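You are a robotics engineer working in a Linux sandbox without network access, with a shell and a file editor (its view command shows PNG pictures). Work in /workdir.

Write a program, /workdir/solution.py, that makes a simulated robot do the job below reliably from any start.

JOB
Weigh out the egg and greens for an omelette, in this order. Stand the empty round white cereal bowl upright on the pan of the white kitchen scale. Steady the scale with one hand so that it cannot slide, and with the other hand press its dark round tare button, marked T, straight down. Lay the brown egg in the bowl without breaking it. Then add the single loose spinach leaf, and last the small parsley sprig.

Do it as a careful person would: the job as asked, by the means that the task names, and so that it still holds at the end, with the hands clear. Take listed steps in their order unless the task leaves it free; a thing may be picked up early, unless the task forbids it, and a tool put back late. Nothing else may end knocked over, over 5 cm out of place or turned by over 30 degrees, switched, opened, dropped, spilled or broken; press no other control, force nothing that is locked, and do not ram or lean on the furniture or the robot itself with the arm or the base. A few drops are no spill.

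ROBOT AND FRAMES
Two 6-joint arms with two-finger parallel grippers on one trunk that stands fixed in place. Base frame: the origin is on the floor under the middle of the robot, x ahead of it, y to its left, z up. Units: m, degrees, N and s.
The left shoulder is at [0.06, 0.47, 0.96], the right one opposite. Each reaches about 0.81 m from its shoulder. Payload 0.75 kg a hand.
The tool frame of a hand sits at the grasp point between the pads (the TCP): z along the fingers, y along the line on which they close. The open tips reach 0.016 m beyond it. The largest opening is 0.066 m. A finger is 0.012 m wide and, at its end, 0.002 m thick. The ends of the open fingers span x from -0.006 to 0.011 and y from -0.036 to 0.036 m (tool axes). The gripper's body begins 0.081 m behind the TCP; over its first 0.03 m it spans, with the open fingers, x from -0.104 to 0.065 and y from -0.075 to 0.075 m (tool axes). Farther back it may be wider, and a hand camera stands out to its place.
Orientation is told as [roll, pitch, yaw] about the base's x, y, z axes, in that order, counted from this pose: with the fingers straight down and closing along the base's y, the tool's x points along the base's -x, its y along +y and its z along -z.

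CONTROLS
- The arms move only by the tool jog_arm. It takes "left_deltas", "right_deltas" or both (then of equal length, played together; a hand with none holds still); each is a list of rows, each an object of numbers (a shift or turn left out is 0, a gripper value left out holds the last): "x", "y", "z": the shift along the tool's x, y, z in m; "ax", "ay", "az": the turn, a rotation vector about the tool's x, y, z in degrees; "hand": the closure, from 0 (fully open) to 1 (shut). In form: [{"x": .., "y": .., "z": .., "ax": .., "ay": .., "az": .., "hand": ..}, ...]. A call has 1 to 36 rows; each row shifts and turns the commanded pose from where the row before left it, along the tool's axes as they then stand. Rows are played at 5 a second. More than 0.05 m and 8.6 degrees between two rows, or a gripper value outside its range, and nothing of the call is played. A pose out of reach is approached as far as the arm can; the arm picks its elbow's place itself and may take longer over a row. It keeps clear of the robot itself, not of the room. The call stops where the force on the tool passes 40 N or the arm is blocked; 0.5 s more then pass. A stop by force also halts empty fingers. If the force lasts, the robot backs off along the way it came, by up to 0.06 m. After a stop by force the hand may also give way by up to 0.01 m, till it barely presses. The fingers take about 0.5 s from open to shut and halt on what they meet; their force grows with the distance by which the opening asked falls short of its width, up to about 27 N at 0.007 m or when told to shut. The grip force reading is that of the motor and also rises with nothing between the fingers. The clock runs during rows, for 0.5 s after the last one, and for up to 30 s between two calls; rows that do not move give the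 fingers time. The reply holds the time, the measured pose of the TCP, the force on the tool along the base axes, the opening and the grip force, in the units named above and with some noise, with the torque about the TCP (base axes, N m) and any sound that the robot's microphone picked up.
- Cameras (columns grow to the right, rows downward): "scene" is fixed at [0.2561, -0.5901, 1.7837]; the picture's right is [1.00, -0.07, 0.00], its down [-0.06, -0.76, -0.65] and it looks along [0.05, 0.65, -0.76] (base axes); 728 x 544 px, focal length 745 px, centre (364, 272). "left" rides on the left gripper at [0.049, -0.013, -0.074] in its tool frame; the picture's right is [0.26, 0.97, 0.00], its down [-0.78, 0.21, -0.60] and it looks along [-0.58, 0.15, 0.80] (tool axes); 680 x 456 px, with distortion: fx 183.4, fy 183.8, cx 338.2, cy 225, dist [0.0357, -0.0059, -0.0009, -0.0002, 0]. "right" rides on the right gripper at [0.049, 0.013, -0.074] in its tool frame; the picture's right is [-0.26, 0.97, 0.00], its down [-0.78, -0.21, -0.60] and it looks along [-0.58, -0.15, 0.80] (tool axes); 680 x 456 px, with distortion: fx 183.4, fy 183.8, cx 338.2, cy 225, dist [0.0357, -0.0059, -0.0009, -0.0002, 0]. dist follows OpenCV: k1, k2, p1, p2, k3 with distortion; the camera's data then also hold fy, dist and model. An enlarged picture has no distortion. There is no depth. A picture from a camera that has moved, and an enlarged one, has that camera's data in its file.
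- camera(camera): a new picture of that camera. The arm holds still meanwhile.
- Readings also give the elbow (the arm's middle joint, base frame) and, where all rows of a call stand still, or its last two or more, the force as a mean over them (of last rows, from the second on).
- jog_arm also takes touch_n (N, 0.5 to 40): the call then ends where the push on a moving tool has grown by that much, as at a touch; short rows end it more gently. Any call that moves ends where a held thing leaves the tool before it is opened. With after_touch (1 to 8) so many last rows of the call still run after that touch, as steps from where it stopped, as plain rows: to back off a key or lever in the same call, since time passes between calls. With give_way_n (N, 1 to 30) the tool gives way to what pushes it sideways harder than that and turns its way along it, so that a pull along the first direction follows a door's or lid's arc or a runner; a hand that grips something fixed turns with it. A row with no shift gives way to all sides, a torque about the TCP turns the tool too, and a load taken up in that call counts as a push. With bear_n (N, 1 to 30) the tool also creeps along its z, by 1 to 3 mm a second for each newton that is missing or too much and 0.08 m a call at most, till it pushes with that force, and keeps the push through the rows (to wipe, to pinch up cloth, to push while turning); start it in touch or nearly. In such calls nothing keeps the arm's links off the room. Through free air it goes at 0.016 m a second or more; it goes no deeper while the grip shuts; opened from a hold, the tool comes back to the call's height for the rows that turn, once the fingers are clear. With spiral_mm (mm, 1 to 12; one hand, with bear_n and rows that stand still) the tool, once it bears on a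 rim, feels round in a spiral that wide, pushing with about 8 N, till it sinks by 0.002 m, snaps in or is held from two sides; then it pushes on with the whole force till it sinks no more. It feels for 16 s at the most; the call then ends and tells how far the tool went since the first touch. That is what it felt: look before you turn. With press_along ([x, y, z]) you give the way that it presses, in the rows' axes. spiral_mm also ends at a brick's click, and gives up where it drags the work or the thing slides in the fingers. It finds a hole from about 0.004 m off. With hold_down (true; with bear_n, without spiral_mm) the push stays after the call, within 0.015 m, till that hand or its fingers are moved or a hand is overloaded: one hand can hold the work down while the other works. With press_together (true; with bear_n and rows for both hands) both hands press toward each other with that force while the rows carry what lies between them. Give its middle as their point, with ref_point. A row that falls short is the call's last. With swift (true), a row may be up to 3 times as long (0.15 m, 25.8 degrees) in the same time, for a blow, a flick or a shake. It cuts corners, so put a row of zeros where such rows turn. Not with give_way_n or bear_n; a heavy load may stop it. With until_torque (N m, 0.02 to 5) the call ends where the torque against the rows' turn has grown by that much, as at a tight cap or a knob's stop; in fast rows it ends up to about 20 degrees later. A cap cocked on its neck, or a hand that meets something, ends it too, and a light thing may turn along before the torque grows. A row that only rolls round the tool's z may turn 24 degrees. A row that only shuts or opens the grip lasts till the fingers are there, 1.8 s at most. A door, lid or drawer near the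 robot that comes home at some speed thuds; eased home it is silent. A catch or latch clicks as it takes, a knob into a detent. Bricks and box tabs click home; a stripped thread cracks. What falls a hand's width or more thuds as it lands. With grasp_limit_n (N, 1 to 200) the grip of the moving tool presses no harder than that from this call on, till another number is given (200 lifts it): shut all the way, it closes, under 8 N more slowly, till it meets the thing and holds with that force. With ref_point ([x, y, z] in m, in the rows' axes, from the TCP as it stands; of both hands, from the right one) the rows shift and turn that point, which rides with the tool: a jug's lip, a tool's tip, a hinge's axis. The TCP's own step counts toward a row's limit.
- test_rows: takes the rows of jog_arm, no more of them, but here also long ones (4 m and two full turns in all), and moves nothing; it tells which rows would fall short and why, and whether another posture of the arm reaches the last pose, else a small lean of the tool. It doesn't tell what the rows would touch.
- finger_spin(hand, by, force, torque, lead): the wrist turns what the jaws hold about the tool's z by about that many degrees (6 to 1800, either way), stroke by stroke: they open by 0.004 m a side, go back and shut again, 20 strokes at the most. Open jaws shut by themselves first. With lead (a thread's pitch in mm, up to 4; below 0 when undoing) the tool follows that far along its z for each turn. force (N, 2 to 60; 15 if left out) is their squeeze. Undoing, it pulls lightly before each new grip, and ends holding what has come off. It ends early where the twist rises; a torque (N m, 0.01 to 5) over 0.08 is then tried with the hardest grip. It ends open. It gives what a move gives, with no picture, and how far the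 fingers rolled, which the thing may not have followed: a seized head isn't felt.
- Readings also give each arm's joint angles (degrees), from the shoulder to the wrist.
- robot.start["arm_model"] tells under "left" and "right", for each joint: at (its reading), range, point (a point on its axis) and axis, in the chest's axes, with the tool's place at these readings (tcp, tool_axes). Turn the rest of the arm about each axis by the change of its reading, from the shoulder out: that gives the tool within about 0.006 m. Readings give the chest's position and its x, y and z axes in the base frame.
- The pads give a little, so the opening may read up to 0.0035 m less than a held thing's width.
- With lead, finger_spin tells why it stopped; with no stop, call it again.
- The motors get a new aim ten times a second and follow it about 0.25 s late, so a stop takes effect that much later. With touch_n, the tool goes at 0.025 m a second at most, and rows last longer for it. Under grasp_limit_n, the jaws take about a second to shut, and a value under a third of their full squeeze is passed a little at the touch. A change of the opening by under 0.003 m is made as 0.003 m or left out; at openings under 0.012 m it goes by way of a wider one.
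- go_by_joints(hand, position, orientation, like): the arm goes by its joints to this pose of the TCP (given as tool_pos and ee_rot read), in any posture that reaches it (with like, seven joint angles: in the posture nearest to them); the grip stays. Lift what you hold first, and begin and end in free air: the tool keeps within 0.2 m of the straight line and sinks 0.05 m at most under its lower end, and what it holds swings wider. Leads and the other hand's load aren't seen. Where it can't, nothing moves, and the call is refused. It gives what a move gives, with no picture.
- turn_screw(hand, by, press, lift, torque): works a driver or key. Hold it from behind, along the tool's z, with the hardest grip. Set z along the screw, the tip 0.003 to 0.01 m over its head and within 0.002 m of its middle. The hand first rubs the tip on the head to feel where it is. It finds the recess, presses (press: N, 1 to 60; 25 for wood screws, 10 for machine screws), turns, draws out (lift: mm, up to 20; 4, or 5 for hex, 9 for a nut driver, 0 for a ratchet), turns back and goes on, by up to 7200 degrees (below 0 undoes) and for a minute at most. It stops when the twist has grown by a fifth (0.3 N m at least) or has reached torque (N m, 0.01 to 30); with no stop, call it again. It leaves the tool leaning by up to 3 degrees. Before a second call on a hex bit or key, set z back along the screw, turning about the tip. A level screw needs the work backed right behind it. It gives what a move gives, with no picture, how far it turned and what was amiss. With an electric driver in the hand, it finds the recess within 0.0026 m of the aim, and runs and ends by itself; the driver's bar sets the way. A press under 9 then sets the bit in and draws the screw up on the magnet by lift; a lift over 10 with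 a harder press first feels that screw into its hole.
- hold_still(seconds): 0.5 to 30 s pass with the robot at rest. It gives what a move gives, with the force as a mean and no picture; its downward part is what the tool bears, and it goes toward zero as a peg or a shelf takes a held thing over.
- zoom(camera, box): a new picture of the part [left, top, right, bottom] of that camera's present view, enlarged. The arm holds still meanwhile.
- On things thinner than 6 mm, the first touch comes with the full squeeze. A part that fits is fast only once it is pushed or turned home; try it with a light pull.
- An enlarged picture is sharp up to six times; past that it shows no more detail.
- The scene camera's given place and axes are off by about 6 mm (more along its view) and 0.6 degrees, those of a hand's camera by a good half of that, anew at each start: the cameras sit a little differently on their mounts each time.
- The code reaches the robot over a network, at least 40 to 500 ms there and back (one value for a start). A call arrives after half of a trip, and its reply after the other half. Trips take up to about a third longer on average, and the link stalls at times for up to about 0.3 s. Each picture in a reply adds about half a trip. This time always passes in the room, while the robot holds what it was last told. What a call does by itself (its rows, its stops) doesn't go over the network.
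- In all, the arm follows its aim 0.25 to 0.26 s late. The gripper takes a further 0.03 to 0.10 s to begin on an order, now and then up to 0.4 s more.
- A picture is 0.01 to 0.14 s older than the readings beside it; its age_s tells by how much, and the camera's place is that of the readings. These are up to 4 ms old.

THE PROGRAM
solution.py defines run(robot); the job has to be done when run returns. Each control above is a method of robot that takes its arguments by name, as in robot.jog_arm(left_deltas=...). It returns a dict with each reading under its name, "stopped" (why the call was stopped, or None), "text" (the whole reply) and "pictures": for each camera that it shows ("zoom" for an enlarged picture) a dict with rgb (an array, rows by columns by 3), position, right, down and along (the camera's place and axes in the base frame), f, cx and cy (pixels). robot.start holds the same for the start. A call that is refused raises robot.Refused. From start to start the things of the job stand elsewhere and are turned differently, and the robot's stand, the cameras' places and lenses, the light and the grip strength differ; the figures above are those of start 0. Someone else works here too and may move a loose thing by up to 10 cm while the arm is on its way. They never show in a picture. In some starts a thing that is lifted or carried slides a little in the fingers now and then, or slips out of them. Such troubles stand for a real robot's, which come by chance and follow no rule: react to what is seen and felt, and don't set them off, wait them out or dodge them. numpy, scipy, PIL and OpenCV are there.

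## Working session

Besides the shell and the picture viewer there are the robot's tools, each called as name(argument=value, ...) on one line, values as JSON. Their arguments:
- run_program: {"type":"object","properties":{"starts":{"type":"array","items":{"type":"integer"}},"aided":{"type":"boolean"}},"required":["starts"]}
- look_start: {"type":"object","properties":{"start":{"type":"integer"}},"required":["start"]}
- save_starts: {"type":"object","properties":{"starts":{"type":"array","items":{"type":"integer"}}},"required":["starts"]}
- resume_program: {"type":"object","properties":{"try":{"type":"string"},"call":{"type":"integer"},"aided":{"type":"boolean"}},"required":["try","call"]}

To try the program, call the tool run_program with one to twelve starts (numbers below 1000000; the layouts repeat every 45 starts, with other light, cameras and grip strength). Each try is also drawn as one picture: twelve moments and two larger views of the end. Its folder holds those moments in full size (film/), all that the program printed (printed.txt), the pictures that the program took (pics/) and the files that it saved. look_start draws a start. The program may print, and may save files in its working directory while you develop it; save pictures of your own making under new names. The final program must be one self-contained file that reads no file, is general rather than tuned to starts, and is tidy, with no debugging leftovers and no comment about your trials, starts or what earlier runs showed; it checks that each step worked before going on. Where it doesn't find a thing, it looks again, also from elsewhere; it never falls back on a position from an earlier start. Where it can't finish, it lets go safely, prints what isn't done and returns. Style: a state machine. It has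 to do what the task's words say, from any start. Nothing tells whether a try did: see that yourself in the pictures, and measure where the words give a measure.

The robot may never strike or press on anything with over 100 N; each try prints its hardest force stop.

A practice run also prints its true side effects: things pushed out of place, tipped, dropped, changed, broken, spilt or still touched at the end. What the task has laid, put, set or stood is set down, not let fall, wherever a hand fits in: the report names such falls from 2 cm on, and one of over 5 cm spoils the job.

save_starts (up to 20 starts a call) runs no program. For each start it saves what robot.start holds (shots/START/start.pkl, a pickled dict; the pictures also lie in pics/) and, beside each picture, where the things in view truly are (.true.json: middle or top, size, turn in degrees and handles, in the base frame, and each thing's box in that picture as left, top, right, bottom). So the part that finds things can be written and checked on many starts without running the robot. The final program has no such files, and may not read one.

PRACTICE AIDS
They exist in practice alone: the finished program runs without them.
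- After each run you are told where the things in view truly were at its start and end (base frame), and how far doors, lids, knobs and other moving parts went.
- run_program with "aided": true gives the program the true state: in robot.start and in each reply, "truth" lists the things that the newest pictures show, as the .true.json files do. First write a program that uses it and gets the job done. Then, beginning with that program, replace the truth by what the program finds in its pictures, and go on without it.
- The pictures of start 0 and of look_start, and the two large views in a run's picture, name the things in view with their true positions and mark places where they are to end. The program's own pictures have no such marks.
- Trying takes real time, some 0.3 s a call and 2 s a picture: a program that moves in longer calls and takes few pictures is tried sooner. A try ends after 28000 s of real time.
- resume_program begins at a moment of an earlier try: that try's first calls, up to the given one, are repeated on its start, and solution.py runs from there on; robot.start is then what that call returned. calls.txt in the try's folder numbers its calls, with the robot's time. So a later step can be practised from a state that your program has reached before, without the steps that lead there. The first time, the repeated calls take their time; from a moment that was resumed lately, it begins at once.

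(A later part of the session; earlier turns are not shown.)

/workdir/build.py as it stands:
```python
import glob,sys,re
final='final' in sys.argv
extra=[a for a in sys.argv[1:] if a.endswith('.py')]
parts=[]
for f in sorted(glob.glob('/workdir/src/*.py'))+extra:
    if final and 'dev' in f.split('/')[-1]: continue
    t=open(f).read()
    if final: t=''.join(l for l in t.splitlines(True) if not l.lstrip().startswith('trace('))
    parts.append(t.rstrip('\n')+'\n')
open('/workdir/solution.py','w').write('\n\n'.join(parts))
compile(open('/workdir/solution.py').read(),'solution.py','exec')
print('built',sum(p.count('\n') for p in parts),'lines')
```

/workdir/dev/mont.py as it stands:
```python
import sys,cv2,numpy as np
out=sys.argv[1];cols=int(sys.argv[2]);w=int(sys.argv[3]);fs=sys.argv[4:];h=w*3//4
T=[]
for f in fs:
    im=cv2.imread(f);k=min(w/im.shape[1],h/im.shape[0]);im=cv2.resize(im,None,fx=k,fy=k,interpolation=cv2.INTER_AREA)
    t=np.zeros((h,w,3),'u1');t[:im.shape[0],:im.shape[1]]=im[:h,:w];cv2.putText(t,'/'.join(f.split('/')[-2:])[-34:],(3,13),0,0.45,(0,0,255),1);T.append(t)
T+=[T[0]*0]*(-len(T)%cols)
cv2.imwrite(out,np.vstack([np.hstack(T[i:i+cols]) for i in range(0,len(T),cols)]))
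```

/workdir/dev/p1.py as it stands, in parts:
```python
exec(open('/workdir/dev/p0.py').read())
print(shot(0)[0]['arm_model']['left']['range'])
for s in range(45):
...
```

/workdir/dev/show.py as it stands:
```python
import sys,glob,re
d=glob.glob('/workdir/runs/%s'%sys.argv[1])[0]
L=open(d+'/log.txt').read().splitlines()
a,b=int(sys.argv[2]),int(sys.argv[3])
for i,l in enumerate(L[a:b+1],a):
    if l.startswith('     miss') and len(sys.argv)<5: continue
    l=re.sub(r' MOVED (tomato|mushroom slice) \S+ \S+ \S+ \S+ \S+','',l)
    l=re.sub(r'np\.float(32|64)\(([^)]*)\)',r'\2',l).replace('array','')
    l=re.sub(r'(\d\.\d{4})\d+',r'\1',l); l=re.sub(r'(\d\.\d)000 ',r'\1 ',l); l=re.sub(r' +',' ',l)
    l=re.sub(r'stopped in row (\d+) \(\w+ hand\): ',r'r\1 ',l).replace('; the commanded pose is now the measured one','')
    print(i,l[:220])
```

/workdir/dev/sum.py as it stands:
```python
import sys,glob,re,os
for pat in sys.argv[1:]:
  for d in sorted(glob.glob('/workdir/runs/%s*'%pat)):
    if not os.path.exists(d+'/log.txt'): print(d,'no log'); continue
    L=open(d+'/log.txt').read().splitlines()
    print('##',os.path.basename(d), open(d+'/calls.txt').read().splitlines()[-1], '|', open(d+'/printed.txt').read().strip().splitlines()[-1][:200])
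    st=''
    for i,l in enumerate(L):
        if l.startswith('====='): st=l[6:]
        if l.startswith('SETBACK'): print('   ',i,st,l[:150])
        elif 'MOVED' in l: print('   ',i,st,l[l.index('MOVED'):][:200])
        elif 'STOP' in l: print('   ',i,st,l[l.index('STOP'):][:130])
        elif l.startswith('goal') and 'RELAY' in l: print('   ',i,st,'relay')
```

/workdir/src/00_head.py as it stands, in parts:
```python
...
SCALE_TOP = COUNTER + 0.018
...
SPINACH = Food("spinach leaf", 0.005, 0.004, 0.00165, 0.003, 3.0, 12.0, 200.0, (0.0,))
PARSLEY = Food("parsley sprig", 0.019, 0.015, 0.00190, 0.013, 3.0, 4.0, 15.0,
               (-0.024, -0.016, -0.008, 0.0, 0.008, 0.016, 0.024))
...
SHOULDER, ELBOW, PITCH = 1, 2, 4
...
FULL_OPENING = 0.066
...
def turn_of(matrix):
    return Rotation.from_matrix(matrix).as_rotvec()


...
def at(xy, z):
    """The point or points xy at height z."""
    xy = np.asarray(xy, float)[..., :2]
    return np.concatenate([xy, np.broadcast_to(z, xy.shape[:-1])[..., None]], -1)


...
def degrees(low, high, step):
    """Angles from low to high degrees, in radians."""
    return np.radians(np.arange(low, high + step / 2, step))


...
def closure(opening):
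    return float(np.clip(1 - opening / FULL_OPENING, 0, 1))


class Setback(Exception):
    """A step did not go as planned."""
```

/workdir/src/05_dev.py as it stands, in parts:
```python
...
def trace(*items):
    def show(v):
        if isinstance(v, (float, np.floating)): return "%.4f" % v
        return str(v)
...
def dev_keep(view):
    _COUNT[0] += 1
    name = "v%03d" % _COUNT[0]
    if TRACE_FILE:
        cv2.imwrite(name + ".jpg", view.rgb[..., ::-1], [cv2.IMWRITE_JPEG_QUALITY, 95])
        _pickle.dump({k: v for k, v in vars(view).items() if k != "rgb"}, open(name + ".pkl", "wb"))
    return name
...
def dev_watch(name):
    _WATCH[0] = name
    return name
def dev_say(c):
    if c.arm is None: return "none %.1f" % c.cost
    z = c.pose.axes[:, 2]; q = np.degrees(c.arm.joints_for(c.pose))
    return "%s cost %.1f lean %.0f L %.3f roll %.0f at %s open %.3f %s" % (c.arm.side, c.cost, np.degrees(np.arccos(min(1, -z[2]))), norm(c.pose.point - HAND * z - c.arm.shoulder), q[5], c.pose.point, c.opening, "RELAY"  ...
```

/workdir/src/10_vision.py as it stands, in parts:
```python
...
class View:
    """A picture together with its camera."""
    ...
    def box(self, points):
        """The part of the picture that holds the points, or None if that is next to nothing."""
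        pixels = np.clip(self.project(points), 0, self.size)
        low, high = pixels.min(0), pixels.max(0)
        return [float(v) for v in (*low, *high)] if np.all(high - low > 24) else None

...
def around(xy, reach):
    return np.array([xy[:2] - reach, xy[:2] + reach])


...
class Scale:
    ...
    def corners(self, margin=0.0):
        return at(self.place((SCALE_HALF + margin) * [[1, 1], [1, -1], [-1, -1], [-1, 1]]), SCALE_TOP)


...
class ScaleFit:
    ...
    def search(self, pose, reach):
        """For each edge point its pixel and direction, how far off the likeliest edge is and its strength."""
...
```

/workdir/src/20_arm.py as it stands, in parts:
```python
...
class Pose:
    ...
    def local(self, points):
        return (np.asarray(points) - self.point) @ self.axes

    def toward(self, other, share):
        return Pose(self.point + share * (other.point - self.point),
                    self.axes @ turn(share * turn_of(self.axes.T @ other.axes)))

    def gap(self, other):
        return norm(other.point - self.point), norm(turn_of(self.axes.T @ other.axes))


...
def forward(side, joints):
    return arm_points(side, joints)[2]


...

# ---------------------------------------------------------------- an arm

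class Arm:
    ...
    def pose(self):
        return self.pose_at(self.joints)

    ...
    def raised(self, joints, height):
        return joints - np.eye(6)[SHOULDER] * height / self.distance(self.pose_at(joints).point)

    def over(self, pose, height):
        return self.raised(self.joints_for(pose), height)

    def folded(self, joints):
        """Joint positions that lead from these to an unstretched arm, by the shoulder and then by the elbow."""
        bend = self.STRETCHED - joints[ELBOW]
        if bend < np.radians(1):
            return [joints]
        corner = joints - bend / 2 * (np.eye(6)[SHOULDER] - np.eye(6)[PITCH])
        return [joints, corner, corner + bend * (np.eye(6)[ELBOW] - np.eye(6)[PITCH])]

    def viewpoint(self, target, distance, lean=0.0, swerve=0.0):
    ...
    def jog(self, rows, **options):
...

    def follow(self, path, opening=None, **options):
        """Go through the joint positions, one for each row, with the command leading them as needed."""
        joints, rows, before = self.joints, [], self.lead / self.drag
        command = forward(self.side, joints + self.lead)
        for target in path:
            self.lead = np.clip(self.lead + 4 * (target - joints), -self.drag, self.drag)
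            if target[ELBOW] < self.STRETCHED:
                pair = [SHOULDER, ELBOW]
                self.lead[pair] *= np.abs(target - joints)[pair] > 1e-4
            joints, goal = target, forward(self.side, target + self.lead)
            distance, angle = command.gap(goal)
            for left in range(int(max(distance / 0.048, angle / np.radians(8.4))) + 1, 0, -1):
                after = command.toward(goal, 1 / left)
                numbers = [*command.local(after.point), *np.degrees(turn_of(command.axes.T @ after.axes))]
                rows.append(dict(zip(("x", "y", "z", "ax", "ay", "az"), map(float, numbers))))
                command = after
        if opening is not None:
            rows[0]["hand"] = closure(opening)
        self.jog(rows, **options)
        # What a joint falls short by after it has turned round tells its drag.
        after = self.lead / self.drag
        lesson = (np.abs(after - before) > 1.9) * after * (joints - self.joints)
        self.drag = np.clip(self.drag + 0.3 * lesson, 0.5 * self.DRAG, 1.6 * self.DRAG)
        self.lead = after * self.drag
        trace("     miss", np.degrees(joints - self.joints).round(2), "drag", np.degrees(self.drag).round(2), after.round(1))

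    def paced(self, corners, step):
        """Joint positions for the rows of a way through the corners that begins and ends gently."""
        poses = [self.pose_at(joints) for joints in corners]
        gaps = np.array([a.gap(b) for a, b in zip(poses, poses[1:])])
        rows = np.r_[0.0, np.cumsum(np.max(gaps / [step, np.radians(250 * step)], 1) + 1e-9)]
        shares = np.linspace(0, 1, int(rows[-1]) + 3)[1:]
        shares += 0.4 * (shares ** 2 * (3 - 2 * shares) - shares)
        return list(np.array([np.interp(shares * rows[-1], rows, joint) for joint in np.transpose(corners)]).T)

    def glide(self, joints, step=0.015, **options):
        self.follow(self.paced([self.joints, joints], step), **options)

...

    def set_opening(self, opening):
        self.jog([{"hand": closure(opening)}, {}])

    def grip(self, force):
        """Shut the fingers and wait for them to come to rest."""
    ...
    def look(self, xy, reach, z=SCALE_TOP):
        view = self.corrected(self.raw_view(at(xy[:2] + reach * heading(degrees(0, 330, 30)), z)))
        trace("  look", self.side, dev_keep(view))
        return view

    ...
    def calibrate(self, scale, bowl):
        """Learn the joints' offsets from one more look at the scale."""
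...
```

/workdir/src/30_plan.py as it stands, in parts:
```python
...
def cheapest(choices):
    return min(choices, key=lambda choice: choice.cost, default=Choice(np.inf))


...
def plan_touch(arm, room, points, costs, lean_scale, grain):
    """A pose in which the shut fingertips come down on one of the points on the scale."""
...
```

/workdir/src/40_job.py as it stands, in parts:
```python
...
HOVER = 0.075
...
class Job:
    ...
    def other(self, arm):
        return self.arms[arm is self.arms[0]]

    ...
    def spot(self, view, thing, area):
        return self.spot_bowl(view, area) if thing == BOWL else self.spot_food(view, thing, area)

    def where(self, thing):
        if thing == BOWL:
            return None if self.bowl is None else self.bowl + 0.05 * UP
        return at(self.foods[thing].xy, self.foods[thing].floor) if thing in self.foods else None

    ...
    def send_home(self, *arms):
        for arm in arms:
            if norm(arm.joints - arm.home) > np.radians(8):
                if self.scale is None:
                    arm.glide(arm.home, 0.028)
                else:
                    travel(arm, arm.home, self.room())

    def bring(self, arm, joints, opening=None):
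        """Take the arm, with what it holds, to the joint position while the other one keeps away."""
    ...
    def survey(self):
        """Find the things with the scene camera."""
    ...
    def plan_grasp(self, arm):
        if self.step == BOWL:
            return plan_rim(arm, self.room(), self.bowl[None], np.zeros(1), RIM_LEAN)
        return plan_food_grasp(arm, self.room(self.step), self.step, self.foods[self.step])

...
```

```bash
cd /workdir && python3 dev/show.py 015_start6 196 250 | cut -c1-170; echo;  python3 dev/show.py 015_start6 284 302 | cut -c1-170; echo; python3 dev/show.py 015_start7 226 243 | cut -c1-170; python3 dev/show.py 015_start7 278 287 | cut -c1-170; echo;  python3 dev/show.py 015_start1 292 312 | cut -c1-170
```

```text
197  jog right 148.8 17 [ 0.2958 -0.0857 1.0453] L 0.529 F 20 -5.9 o 0.0660 | [0.269, -0.109, 0.904] tilt 10
199  look right v014
200 scale None
201 food spinach leaf (([ 0.2826, -0.0988]), -171, 0.054, 0.041, True, 0.9)
202 ===== PICK spinach leaf
203 grasp left cost 7.7 lean 38 L 0.566 roll -82 at [ 0.2767 -0.0984 0.9189] open 0.065 0.0428
204  jog right 154.1 17 [ 0.3299 -0.4669 1.1462] L 0.470 F 15 8.1 o 0.0660 | [0.269, -0.109, 0.904] tilt 10
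206  jog left 160.2 26 [ 0.2756 -0.0987 0.9751] L 0.569 F 12 -0.1 o 0.0660 | [0.269, -0.109, 0.904] tilt 10
208  look left v015
209 food spinach leaf (([ 0.2849, -0.1049]), -156, 0.045, 0.041, True, 0.9)
210 grasp left cost 5.3 lean 38 L 0.572 roll 74 at [ 0.2882 -0.1 0.9189] open 0.065 0.0433
211  jog left 165.4 21 [ 0.2906 -0.0998 0.9952] L 0.573 F 11 0.8 o 0.0660 | [0.269, -0.109, 0.904] tilt 10
213  look left v016
214 food spinach leaf (([ 0.2837, -0.1051]), -158, 0.06, 0.041, True, 0.9)
215 grasp left cost 5.7 lean 38 L 0.575 roll 75 at [ 0.2877 -0.1007 0.9189] open 0.066 0.0465
216  jog left 167.2 4 [ 0.2881 -0.1009 0.9606] L 0.576 F 30 -4.7 o 0.0660 | [0.269, -0.109, 0.904] tilt 10
218  jog left 168.4 3 [ 0.2886 -0.1009 0.9499] L 0.574 F 11 7.1 o 0.0660 | [0.269, -0.109, 0.904] tilt 10
220  jog left 169.8 3 [ 0.2872 -0.1023 0.9389] L 0.576 F 25 -3.5 o 0.0660 | [0.269, -0.109, 0.904] tilt 10
222  jog left 171.1 3 [ 0.2884 -0.1014 0.9297] L 0.575 F 9 2.4 o 0.0660 | [0.269, -0.109, 0.904] tilt 10
224  jog left 171.9 1 [ 0.2884 -0.1011 0.9254] L 0.575 F 14 0.5 o 0.0660 | [0.269, -0.109, 0.904] tilt 10
226  jog left 172.8 1 [ 0.2883 -0.1013 0.9237] L 0.575 F 6 4.2 o 0.0660 | [0.269, -0.109, 0.904] tilt 10
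228  jog left 173.7 1 [ 0.2884 -0.1012 0.9202] L 0.575 F 20 1.6 o 0.0660 | [0.269, -0.109, 0.904] tilt 10
230  jog left 174.6 1 [ 0.2886 -0.1013 0.9202] L 0.575 F 27 2.4 o 0.0657 | [0.269, -0.109, 0.904] tilt 10
232  jog left 175.9 3 [ 0.2891 -0.101 0.9209] L 0.575 F 22 -2.1 o 0.0660 | [0.269, -0.109, 0.904] tilt 10
234  jog left 176.9 2 [ 0.2873 -0.1004 0.926 ] L 0.576 F 7 -6.7 o 0.0660 | [0.269, -0.109, 0.904] tilt 10
236  jog left 178.1 2 [ 0.288 -0.1015 0.9262] L 0.576 F 29 1.9 o 0.0660 | [0.269, -0.109, 0.904] tilt 10
238  jog left 179.2 2 [ 0.288 -0.1013 0.9257] L 0.576 F 4 2.7 o 0.0660 | [0.269, -0.109, 0.904] tilt 10
240 at grasp [ 0.3051 -0.5795 4.4021]
241  jog left 182.1 2 [ 0.2865 -0.1003 0.922 ] L 0.575 F 5 3.6 o 0.0413 | [0.267, -0.112, 0.906] tilt 13
242  jog left 183.0 1 [ 0.2864 -0.1003 0.9221] L 0.575 F 5 3.9 o 0.0413 | [0.267, -0.112, 0.906] tilt 14
243  jog left 184.8 6 [ 0.2859 -0.0999 0.9363] L 0.574 F 18 4.2 o 0.0233 STOP r4 the held thing left the tool | [0.268, -0.113, 0.904] tilt 10
244 SETBACK the left arm was stopped
245 ===== RECOVER spinach leaf
246  jog left 186.1 3 [ 0.2861 -0.0997 0.9503] L 0.574 F 9 -4.8 o 0.0 | [0.268, -0.113, 0.904] tilt 10
248 ===== PLACE spinach leaf
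249 SETBACK it slipped from the fingers
250 ===== RECOVER spinach leaf

284  jog left 217.8 1 [ 0.2844 -0.1052 0.9216] L 0.576 F 5 4.8 o 0.0660 | [0.268, -0.113, 0.904] tilt 10
286  jog left 218.6 1 [ 0.2841 -0.1055 0.9205] L 0.576 F 8 7.5 o 0.0660 | [0.268, -0.113, 0.904] tilt 10
288  jog left 219.5 1 [ 0.2842 -0.1056 0.9205] L 0.576 F 15 5.6 o 0.0658 | [0.268, -0.113, 0.904] tilt 10
290  jog left 220.8 3 [ 0.2843 -0.1055 0.9222] L 0.577 F 10 -6.1 o 0.0660 | [0.268, -0.113, 0.904] tilt 10
292  jog left 221.8 2 [ 0.2867 -0.1045 0.9281] L 0.576 F 28 -1.1 o 0.0660 | [0.268, -0.113, 0.904] tilt 10
294  jog left 222.9 2 [ 0.2851 -0.1037 0.9233] L 0.574 F 8 -1.4 o 0.0660 | [0.268, -0.113, 0.904] tilt 10
296  jog left 224.0 2 [ 0.2835 -0.1053 0.9269] L 0.576 F 25 -2.1 o 0.0660 | [0.268, -0.113, 0.904] tilt 10
298 at grasp [-0.8927 -0.3233 5.407 ]
299  jog left 229.5 2 [ 0.2843 -0.1072 0.9271] L 0.577 F 3 3.0 o 0.0 | [0.265, -0.114, 0.904] tilt 9
300  jog left 230.4 1 [ 0.2842 -0.1072 0.9271] L 0.577 F 4 3.8 o 0.0 | [0.265, -0.114, 0.904] tilt 9
301 SETBACK the fingers did not get hold of it
302 ===== RECOVER spinach leaf

227  jog right 143.1 2 [ 0.2626 -0.1389 0.9223] L 0.416 F 8 7.0 o 0.0619 | [0.264, -0.144, 0.904] tilt 10
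229  jog right 144.1 2 [ 0.2621 -0.142 0.9181] L 0.414 F 12 9.7 o 0.0620 | [0.264, -0.144, 0.904] tilt 10
231 at grasp [ 0.1627 -1.7501 -0.5007]
232  jog right 150.3 2 [ 0.2631 -0.1414 0.9178] L 0.414 F 11 8.0 o 0.0571 | [0.264, -0.144, 0.904] tilt 10
233  jog right 151.1 1 [ 0.2631 -0.1414 0.9178] L 0.414 F 11 7.7 o 0.0571 | [0.264, -0.144, 0.904] tilt 10
234  jog right 152.9 6 [ 0.262 -0.1417 0.9526] L 0.414 F 15 -0.7 o 0.0356 | [0.264, -0.144, 0.904] tilt 10
236 ===== PLACE spinach leaf
237 goal right cost 11.3 lean 18 L 0.566 roll -1 at [0.4083 0.0016 0.9813] open 0.066 594
238  jog right 157.8 19 [ 0.403 -0.0036 1.0657] L 0.565 F 28 -11.1 o 0.0 | [0.264, -0.144, 0.904] tilt 10
240  look right v016
241 bowl [(0.6172, ([0.4159, 0.0093, 0.918 ]))]
242 SETBACK it slipped from the fingers
243 ===== RECOVER spinach leaf
279  jog right 176.5 2 [ 0.2632 -0.1394 0.9223] L 0.416 F 16 -3.4 o 0.0616 | [0.264, -0.144, 0.904] tilt 10
281  jog right 177.5 2 [ 0.2624 -0.1401 0.9204] L 0.416 F 6 2.2 o 0.0616 | [0.264, -0.144, 0.904] tilt 10
283 at grasp [0.5043 0.5584 1.2602]
284  jog right 180.3 2 [ 0.2625 -0.1402 0.9193] L 0.416 F 6 5.8 o 0.0393 | [0.266, -0.143, 0.904] tilt 10
285  jog right 181.2 1 [ 0.2625 -0.1403 0.9192] L 0.416 F 5 4.7 o 0.0392 | [0.266, -0.142, 0.904] tilt 10
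286  jog right 183.1 6 [ 0.263 -0.1389 0.9421] L 0.416 F 3 -1.6 o 0.0195 STOP r4 the held thing left the tool | [0.266, -0.142, 0.904] tilt 10
287 SETBACK the right arm was stopped

292  jog right 165.2 3 [ 0.2796 -0.2369 0.92 ] L 0.357 F 6 5.6 o 0.0630 | [0.291, -0.237, 0.904] tilt 10
294  jog right 166.3 2 [ 0.2786 -0.2379 0.9165] L 0.358 F 12 -2.8 o 0.0630 | [0.291, -0.237, 0.904] tilt 10
296  jog right 167.3 2 [ 0.2776 -0.237 0.9158] L 0.358 F 8 0.3 o 0.0630 | [0.291, -0.237, 0.904] tilt 10
298 at grasp [0.0517 0.6427 1.6836]
299  jog right 170.1 2 [ 0.2768 -0.2368 0.9149] L 0.359 F 9 -0.8 o 0.0386 | [0.293, -0.233, 0.904] tilt 10
300  jog right 171.5 1 [ 0.277 -0.2365 0.9162] L 0.359 F 11 2.3 o 0.0330 | [0.293, -0.232, 0.904] tilt 9
301  jog right 172.3 1 [ 0.2771 -0.2364 0.9163] L 0.359 F 10 3.1 o 0.0330 | [0.294, -0.232, 0.904] tilt 9
302  jog right 174.6 6 [ 0.2787 -0.2351 0.9311] L 0.360 F 4 2.5 o 0.0045 STOP r3 the held thing left the tool | [0.294, -0.231, 0.904] tilt 10
303 SETBACK the right arm was stopped
304 ===== RECOVER spinach leaf
305  jog right 175.8 2 [ 0.2787 -0.2351 0.931 ] L 0.360 F 3 2.1 o 0.0244 | [0.294, -0.231, 0.904] tilt 10
306  jog right 178.0 8 [ 0.277 -0.2364 1.0095] L 0.360 F 8 -1.0 o 0.0244 | [0.294, -0.231, 0.904] tilt 10
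308 ===== NEXT spinach leaf
309 ===== LOOK spinach leaf
310  jog right 180.3 8 [ 0.2896 -0.2225 1.0528] L 0.450 F 15 -7.7 o 0.0661 | [0.294, -0.231, 0.904] tilt 10
312  look right v023
```

```bash
cd /workdir && python3 - <<'EOF'
import json,glob
for s in (1,6,7):
    for t in json.load(open(glob.glob('shots/%d/pics/*scene.true.json'%s)[0])):
        if t['name'] in('spinach leaf',): print(t)
EOF
python3 dev/mont.py /tmp/m.png 3 420 runs/015_start6/v014.jpg runs/015_start6/v015.jpg runs/015_start6/v016.jpg runs/015_start7/v015.jpg runs/015_start1/v022.jpg runs/014_start5/v020.jpg; grep -n "look" runs/015_start7/log.txt | sed -n 12,20p | cut -c1-40 | tr '\n' ' '
```

```text
173:  look right v012 190:  look right v013 198:  look right v014 205:  look right v015 241:  look right v016 250:  look right v017 257:  look right v018 297:  look right v019 304:  look right v020 Traceback (most recent call last):
  File "<stdin>", line 4, in <module>
TypeError: string indices must be integers, not 'str'
```

View /tmp/m.png

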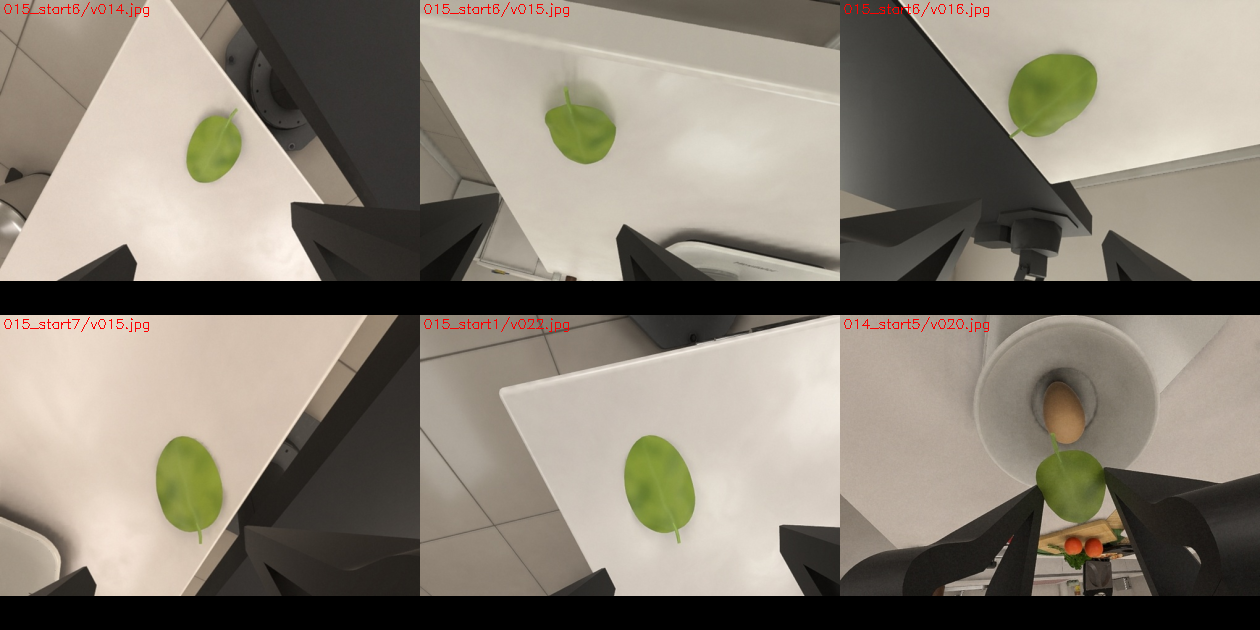

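```bash
cd /workdir
python3 - <<'EOF'
import pickle
s=pickle.load(open('/workdir/shots/1/start.pkl','rb'))
print([ (j['range']) for j in s['arm_model']['right']['joints']] if 'joints' in s['arm_model']['right'] else s['arm_model']['right'])
p='/workdir/src/20_arm.py'; t=open(p).read()
a=t.index('    def follow(self'); b=t.index('    def paced(self')
t=t[:a]+'''    def follow(self, path, opening=None):
        """Go through the joint positions, one for each row, with the command leading them as needed."""
        joints, rows, before = self.joints, [], np.clip(self.lead / self.drag, -1, 1)
        command = forward(self.side, joints + self.lead)
        for target in np.clip(path, self.JOINT_LOW, self.JOINT_HIGH):
            self.lead = np.clip(self.lead + 4 * (target - joints), -self.drag, self.drag)
            if target[ELBOW] < self.STRETCHED:
                pair = [SHOULDER, ELBOW]
                self.lead[pair] *= np.abs(target - joints)[pair] > 1e-4
            joints, goal = target, forward(self.side, target + self.lead)
            rows += rows_between(command, goal)
            command = goal
        if opening is not None:
            rows[-min(3, len(rows)) if opening > self.opening else 0]["hand"] = closure(opening)
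        self.jog(rows)
        if np.max(np.abs(joints - self.joints)) > np.radians(6):
            raise Setback(f"the {self.side} arm did not get where it was sent")
        # What a joint falls short by after it has turned round tells its drag.
        after = self.lead / self.drag
        lesson = (np.abs(after - before) > 1.9) * after * (joints - self.joints)
        self.drag = np.clip(self.drag + 0.3 * lesson, 0.5 * self.DRAG, 1.8 * self.DRAG)
        self.lead = after * self.drag
        trace("     miss", np.degrees(joints - self.joints).round(2), "drag", np.degrees(self.drag).round(2), after.round(1))

'''+t[b:]
a=t.index('    def glide(self'); b=t.index('    def set_opening(self')
t=t[:a]+'''    def glide(self, joints, step=0.015, opening=None):
        self.follow(self.paced([self.joints, joints], step), opening)

    def rise(self, height, step=0.012):
        end = self.pose.point[2] + height
        for _ in range(3):
            self.glide(self.raised(self.joints, end - self.pose.point[2]), step)
            if end - self.pose.point[2] < max(0.2 * height, 0.005):
                break

    def descend(self, pose, heights):
        """Come down toward the pose through the heights over it, as long as nothing is in the way."""
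        for height in heights:
            self.glide(self.over(pose, height), 0.008)
            if self.pose.point[2] > pose.point[2] + height + 0.009:
                raise Setback("something is in the fingers' way")

    def nudge(self, height):
        """Shift the command by the shoulder alone, however far that takes it from the hand."""
        command = self.joints + self.lead
        goal = self.raised(command, height)
        self.jog(rows_between(forward(self.side, command), forward(self.side, goal)))
        self.lead = goal - self.joints

    @property
    def push(self):
        """How far the command lies under the hand, beyond what friction takes up."""
        return (self.lead - self.drag)[SHOULDER] * self.distance(self.pose.point)

    def lower(self, end, push, stride=0.004):
        """Feel down to the height end; tell whether something holds the hand up against the push."""
        while self.push < push:
            left = self.pose.point[2] - self.push - end
            if left < 0.0005:
                return False
            self.nudge(-min(stride, left))
        return True

'''+t[b:]
t=t.replace('''# ---------------------------------------------------------------- an arm
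''','''def rows_between(start, goal):
    """Rows for jog_arm that take the command from one pose to the other."""
    distance, angle = start.gap(goal)
    count = int(max(distance / 0.048, angle / np.radians(8.4))) + 1
    poses = [start.toward(goal, share) for share in np.linspace(0, 1, count + 1)]
    steps = [np.r_[a.local(b.point), np.degrees(turn_of(a.axes.T @ b.axes))] for a, b in zip(poses, poses[1:])]
    return [dict(zip(("x", "y", "z", "ax", "ay", "az"), map(float, step))) for step in steps]


# ---------------------------------------------------------------- an arm
''')
t=t.replace('''        corner = joints - bend / 2 * (np.eye(6)[SHOULDER] - np.eye(6)[PITCH])
        return [joints, corner, corner + bend * (np.eye(6)[ELBOW] - np.eye(6)[PITCH])]
''','''        corner = joints - bend / 2 * (np.eye(6)[SHOULDER] - np.eye(6)[PITCH])
        return [joints, np.minimum(corner, self.JOINT_HIGH), corner + bend * (np.eye(6)[ELBOW] - np.eye(6)[PITCH])]
''')
open(p,'w').write(t)
EOF
cat > dev/e5.py <<'EOF'
def run(robot):
    job = Job(robot); job.survey(); job.calibrate()
    left, right = job.arms
    room = job.room()
    lens = View(robot.start["pictures"]["scene"])
    for u, v in [(-0.092,-0.04),(-0.096,-0.04),(-0.100,-0.04),(-0.104,-0.04),(-0.02,-0.074),(-0.02,-0.079),(0.054,-0.06),(0.062,-0.06),(0.094,-0.068)]:
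        c = plan_touch(left, room, at(job.scale.place([u, v]), SCALE_TOP)[None], np.zeros(1), np.radians(35), 2)
        trace("place", u, v, dev_say(c))
        if not c: continue
        job.bring(left, left.over(c.pose, 0.05), 0.0)
        left.descend(c.pose, (0.02, 0.008))
        ok = left.lower(c.pose.point[2] - 0.03, 0.009)
        trace("steady", ok, (left.pose.point - c.pose.point) * 1000, left.push)
        r = robot.zoom(camera="scene", box=lens.box(job.scale.corners(0.02)))
        trace(dev_keep(View(r["pictures"]["zoom"])), [(t["name"], t["centre"], t.get("tilt")) for t in r["truth"] if t["name"] == "kitchen scale"])
        left.rise(0.05)
    job.send_home(left)
    for food, force in ((SPINACH, 200.0), (PARSLEY, 200.0)):
        job.step = food; dev_watch(food.name)
        job.look()
        grasp = cheapest(map(job.plan_grasp, job.arms)); arm = grasp.arm
        job.bring(arm, arm.over(grasp.pose, HOVER), FULL_OPENING)
        place = job.where(food); job.spot(arm.look(place, 0.09, place[2]), food, around(place, 0.09))
        grasp = job.plan_grasp(arm)
        arm.glide(arm.over(grasp.pose, 0.045), opening=grasp.opening)
        arm.descend(grasp.pose, (0.032, 0.021, 0.010))
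        arm.lower(grasp.pose.point[2] - (0.02 if food is SPINACH else 0.0), 0.005)
        arm.grip(force)
        trace("gripped", arm.opening, robot.hold_still(seconds=1)[arm.side + "_grasp_force"])
        arm.set_opening(0.066); arm.rise(0.07)
    job.send_home(*job.arms)
EOF
python3 build.py dev/e5.py
```

```text
{'at': [60.89, 32.4, 0.0, 22.65, 0.1, 125.52, 60.84], 'range': [[-175.0, 175.0], [-104.0, 70.0], [0.0, 0.0], [2.0, 178.0], [-175.0, 175.0], [-105.0, 126.0], [-175.0, 175.0]], 'point': [[0.06, -0.47, -0.0481], [0.06, -0.47, 0.0], [0.06, -0.47, 0.0], [0.1627, -0.2856, 0.2214], [0.2424, -0.1424, 0.3359], [0.2823, -0.0708, 0.3932], [0.2816, -0.0716, 0.2885]], 'axis': [[0.0, 0.0, 1.0], [-0.8737, 0.4864, 0.0], [0.0, 0.0, 0.0], [-0.8737, 0.4864, 0.0], [0.3987, 0.7162, 0.5728], [-0.8742, 0.4855, 0.0015], [-0.0062, -0.008, -0.9999]], 'slides': [False, False, False, False, False, False, False], 'tcp': [0.2811, -0.0724, 0.1935], 'tool_axes': [[-1.0, -0.0011, 0.0054], [-0.0012, 1.0, -0.008], [-0.0054, -0.008, -1.0]]}
built 1789 lines
```

run_program(starts=[5], aided=true)

```text
start 5: the program crashed; ended at 173 s after 121 calls; force stops 1, the hardest at 40 N; side effects: spinach broken; picture: runs/016_start5/film.png
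truly, at the start (base frame, m): cereal bowl middle [0.433, 0.142, 0.934], turned -8.0 degrees; kitchen scale pan top [0.459, -0.065, 0.918], turned -91.0 degrees; kitchen scale middle [0.441, -0.065, 0.909], turned -91.0 degrees; kitchen scale tare button middle [0.354, -0.119, 0.919], slid to -0.0 (shut 0.0, open 0.002); egg middle [0.425, -0.261, 0.919], turned -101.0 degrees; spinach leaf middle [0.327, -0.252, 0.904], turned 106.0 degrees; parsley sprig middle [0.286, 0.12, 0.921], turned -67.0 degrees; top right island drawer middle [0.477, -0.03, 0.779], slid to 0.0 (shut 0.0, open 0.475)
truly, at the end (base frame, m): cereal bowl middle [0.433, 0.142, 0.934], turned -8.0 degrees; kitchen scale pan top [0.459, -0.065, 0.918], turned -91.0 degrees; kitchen scale middle [0.441, -0.065, 0.909], turned -91.0 degrees; kitchen scale tare button middle [0.354, -0.119, 0.919], slid to -0.0 (shut 0.0, open 0.002); egg middle [0.425, -0.261, 0.919], turned -101.0 degrees; spinach leaf middle [0.336, -0.249, 0.904], turned 108.0 degrees; parsley sprig middle [0.286, 0.12, 0.921], turned -67.0 degrees; top right island drawer middle [0.477, -0.03, 0.779], slid to 0.0 (shut 0.0, open 0.475); china garlic spoon middle [0.585, 0.595, 0.916], turned -59.0 degrees; second right island drawer middle [0.477, -0.03, 0.635], slid to 0.0 (shut 0.0, open 0.475); square dinner plate middle [0.659, 0.402, 0.914], turned -83.0 degrees; china salt spoon middle [0.636, 0.619, 0.916], turned -57.0 degrees; mushroom slice middle [0.659, 0.686, 0.955], turned -180.0 degrees; mushroom slice middle [0.667, 0.684, 0.962], turned -27.0 degrees
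truly, parts that move: kitchen scale tare button slides from 0 (shut) to 2 (open) mm: -0 at the start, -0 to -0 on the way, -0 at the end; top right island drawer slides from 0 (shut) to 475 (open) mm: 0 at the start, 0 to 0 on the way, 0 at the end; dial turns from 0 (shut) to 355 (open) degrees: 0 at the start, 0 to 0 on the way, 0 at the end; second right island drawer slides from 0 (shut) to 475 (open) mm: 0 at the start, 0 to 0 on the way, 0 at the end; third right island drawer slides from 0 (shut) to 475 (open) mm: 0 at the start, 0 to 0 on the way, 0 at the end
Traceback (most recent call last):
  File "solution.py", line 1800, in run
    arm.set_opening(0.066); arm.rise(0.07)
    ~~~~~~~~~~~~~~~^^^^^^^
  File "solution.py", line 896, in set_opening
    self.jog([{"hand": closure(opening)}, {}])
    ~~~~~~~~^^^^^^^^^^^^^^^^^^^^^^^^^^^^^^^^^^
  File "solution.py", line 822, in jog
    raise Setback(f"the {self.side} arm was stopped")
<run_path>.Setback: the right arm was stopped
```

```bash
cd /workdir && grep "^place\|^steady\|^v0\|^gripped" runs/016_start5/log.txt | cut -c1-130; n=$(wc -l < runs/016_start5/log.txt); python3 dev/show.py 016_start5 $((n-16)) $n | cut -c1-260; python3 dev/mont.py /tmp/m.png 3 400 runs/016_start5/v00[5-9].jpg runs/016_start5/v01[0-3].jpg
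```

```text
place -0.0920 -0.0400 left cost 3.1 lean 40 L 0.568 roll 58 at [ 0.5201 -0.0336  0.934 ] open 0.000 59
steady True [-1.5707 -2.7387  0.5161] 0.0108
v005 [('kitchen scale', [0.441, -0.065, 0.909], 0)]
place -0.0960 -0.0400 left cost 2.5 lean 40 L 0.571 roll 58 at [ 0.5241 -0.0337  0.934 ] open 0.000 59
steady True [ 0.5511 -0.8286  0.4554] 0.0090
v006 [('kitchen scale', [0.441, -0.065, 0.909], 0)]
place -0.1000 -0.0400 left cost 2.2 lean 40 L 0.573 roll 58 at [ 0.5281 -0.0338  0.934 ] open 0.000 59
steady True [-0.0825  0.4202  0.4537] 0.0118
v007 [('kitchen scale', [0.441, -0.065, 0.909], 0)]
place -0.1040 -0.0400 left cost 2.4 lean 40 L 0.576 roll 58 at [ 0.5321 -0.0339  0.934 ] open 0.000 59
steady True [ 3.7393  1.4499 -2.1419] 0.0104
v008 [('kitchen scale', [0.441, -0.065, 0.909], 0)]
place -0.0200 -0.0740 left cost 0.8 lean 24 L 0.569 roll -39 at [0.4583 0.0009 0.9361] open 0.000 86
steady True [2.5845 1.5707 0.7445] 0.0098
v009 [('kitchen scale', [0.441, -0.065, 0.909], 0)]
place -0.0200 -0.0790 left cost 0.7 lean 24 L 0.551 roll -60 at [0.4609 0.0116 0.9348] open 0.000 121
steady True [ 1.7987  0.0092 -0.3906] 0.0112
v010 [('kitchen scale', [0.441, -0.065, 0.909], 0)]
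place 0.0540 -0.0600 left cost 0.2 lean 16 L 0.555 roll -1 at [ 0.385  -0.0149  0.9357] open 0.000 80
steady True [-0.3654  1.9424 -0.2087] 0.0121
v011 [('kitchen scale', [0.441, -0.065, 0.909], 0)]
place 0.0620 -0.0600 left cost 0.2 lean 16 L 0.550 roll -1 at [ 0.3769 -0.0149  0.9357] open 0.000 80
steady True [ 0.6991  1.4504 -0.3116] 0.0120
v012 [('kitchen scale', [0.441, -0.065, 0.909], 0)]
place 0.0940 -0.0680 left cost 0.1 lean 8 L 0.557 roll -1 at [ 0.3457 -0.0079  0.9349] open 0.000 75
steady True [ 1.6117  0.0732 -0.4736] 0.0116
v013 [('kitchen scale', [0.441, -0.065, 0.909], 0)]
gripped 0.0346 20.5000
188  jog right 157.9 3 [ 0.3164 -0.2549 0.9511] L 0.384 F 8 -0.8 o 0.0619 | [0.327, -0.252, 0.904] tilt 10
190  jog right 159.3 3 [ 0.316 -0.2553 0.9391] L 0.384 F 11 -0.2 o 0.0619 | [0.327, -0.252, 0.904] tilt 10
192  jog right 160.7 3 [ 0.3179 -0.2542 0.9307] L 0.385 F 12 1.3 o 0.0619 | [0.327, -0.252, 0.904] tilt 10
194  jog right 161.7 1 [ 0.3182 -0.254 0.926 ] L 0.386 F 13 -1.3 o 0.0619 | [0.327, -0.252, 0.904] tilt 10
195  jog right 162.7 1 [ 0.3189 -0.2535 0.9226] L 0.386 F 13 -2.5 o 0.0619 | [0.327, -0.252, 0.904] tilt 10
196  jog right 163.7 1 [ 0.3189 -0.2536 0.9199] L 0.387 F 8 3.5 o 0.0619 | [0.327, -0.252, 0.904] tilt 10
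197  jog right 164.7 1 [ 0.3183 -0.2537 0.916 ] L 0.386 F 6 3.9 o 0.0619 | [0.327, -0.252, 0.904] tilt 10
198  jog right 165.8 1 [ 0.3186 -0.2536 0.9159] L 0.387 F 12 12.2 o 0.0616 | [0.327, -0.252, 0.904] tilt 10
199  jog right 166.8 1 [ 0.3189 -0.2537 0.9159] L 0.387 F 19 14.2 o 0.0612 | [0.327, -0.252, 0.904] tilt 10
200  jog right 168.8 2 [ 0.3226 -0.2528 0.9155] L 0.389 F 12 10.7 o 0.0349 | [0.336, -0.249, 0.904] tilt 8
201  jog right 169.8 1 [ 0.3227 -0.2528 0.9155] L 0.389 F 13 11.3 o 0.0346 | [0.336, -0.249, 0.904] tilt 8
202 gripped 0.0346 20.5000
203  jog right 172.9 2 [ 0.3151 -0.2536 0.9164] L 0.388 F 1 0.3 o 0.0562 STOP r1 the force on the tool passed its limit at 40 N (the readings are from after the stop) | [0.336, -0.249, 0.904] tilt 10
```

View /tmp/m.png

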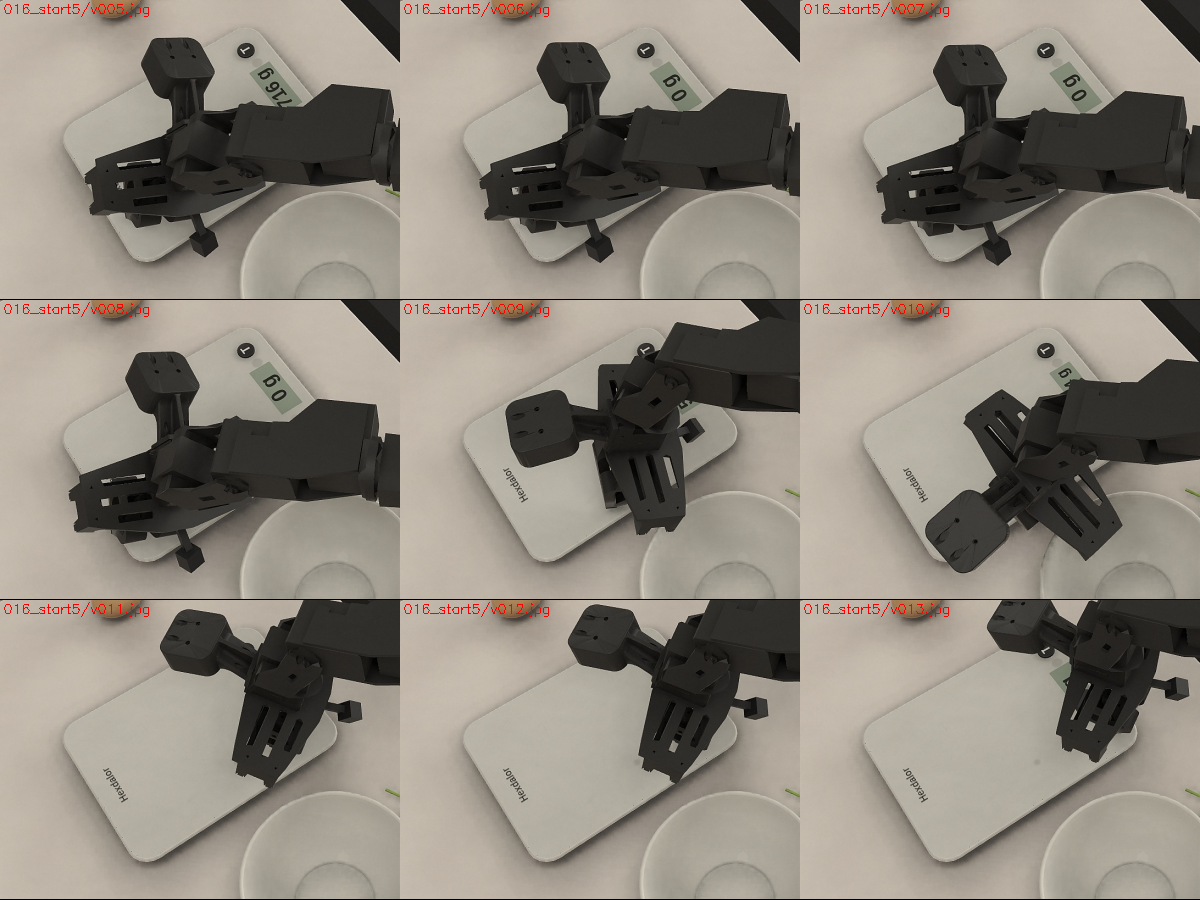

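```bash
cd /workdir && cat > dev/leaf.py <<'EOF'
import sys,glob,re
for d in sorted(glob.glob('/workdir/runs/%s*'%sys.argv[1])):
    L=open(d+'/log.txt').read().splitlines()
    blocks=[];cur=None
    for l in L:
        if l.startswith('====='):
            cur=[l]; blocks.append(cur)
        elif cur is not None: cur.append(l)
    for k,b in enumerate(blocks):
        if b[0].startswith('===== PICK spinach'):
            g=[l for l in b if l.startswith('grasp')][-1]
            out=[]
            for l in b:
                m=re.match(r'  jog \w+ \S+ (\d+) \[\s*(\S+)\s+(\S+)\s+(\S+?)\s*\].* o (\S+)',l)
                if m and float(m[4])<0.9245: out.append('%.1f/%.0f'%(float(m[4])*1000-900,float(m[5])*1000))
                if l.startswith('at grasp'): out.append('G')
            ok = not any('SETBACK' in l for l in b+blocks[k+1])
            print(d[-10:], 'OK  ' if ok else 'FAIL', re.search(r'lean.*roll \S+',g)[0], ' '.join(out))
EOF
python3 dev/leaf.py 015
```

```text
015_start1 FAIL lean 0 L 0.355 roll 39 23.2/63 20.4/63 15.1/63 13.4/63 13.1/63 20.0/63 16.5/63 15.8/63 G 14.9/39 16.2/33 16.3/33
015_start1 OK   lean 0 L 0.361 roll 42 21.2/62 17.5/62 14.2/62 13.4/62 22.8/62 16.4/62 13.6/62 G 13.3/39 13.4/39
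015_start3 OK   lean 0 L 0.396 roll -50 20.4/63 16.8/63 15.7/63 24.2/63 18.7/63 15.9/63 G 15.3/40 15.3/40
015_start4 OK   lean 0 L 0.400 roll 31 19.9/63 14.4/63 12.6/63 12.5/63 20.3/63 16.9/63 12.7/63 G 12.7/40 12.7/40
015_start6 FAIL lean 38 L 0.575 roll 75 23.7/66 20.2/66 20.2/66 20.9/66 G 22.0/41 22.1/41
015_start6 FAIL lean 38 L 0.575 roll 73 21.6/66 20.5/66 20.5/66 22.2/66 23.3/66 G
015_start6 FAIL lean 38 L 0.570 roll 72 G
015_start6 OK   lean 38 L 0.572 roll 72 23.7/66 20.5/66 21.9/66 G 20.7/43 20.7/43
015_start7 FAIL lean 0 L 0.418 roll -71 23.2/62 18.8/62 17.7/62 17.6/62 22.3/62 18.1/62 G 17.8/57 17.8/57
015_start7 FAIL lean 0 L 0.417 roll -71 21.7/62 18.2/62 18.1/62 22.3/62 20.4/62 G 19.3/39 19.2/39
015_start7 OK   lean 0 L 0.420 roll -72 22.8/63 18.7/63 18.1/63 22.6/63 19.8/63 G 18.2/40 18.1/40
015_start8 OK   lean 0 L 0.347 roll 27 24.3/61 20.1/61 16.5/61 16.4/61 19.5/61 17.2/61 G 16.8/40 16.8/40
```

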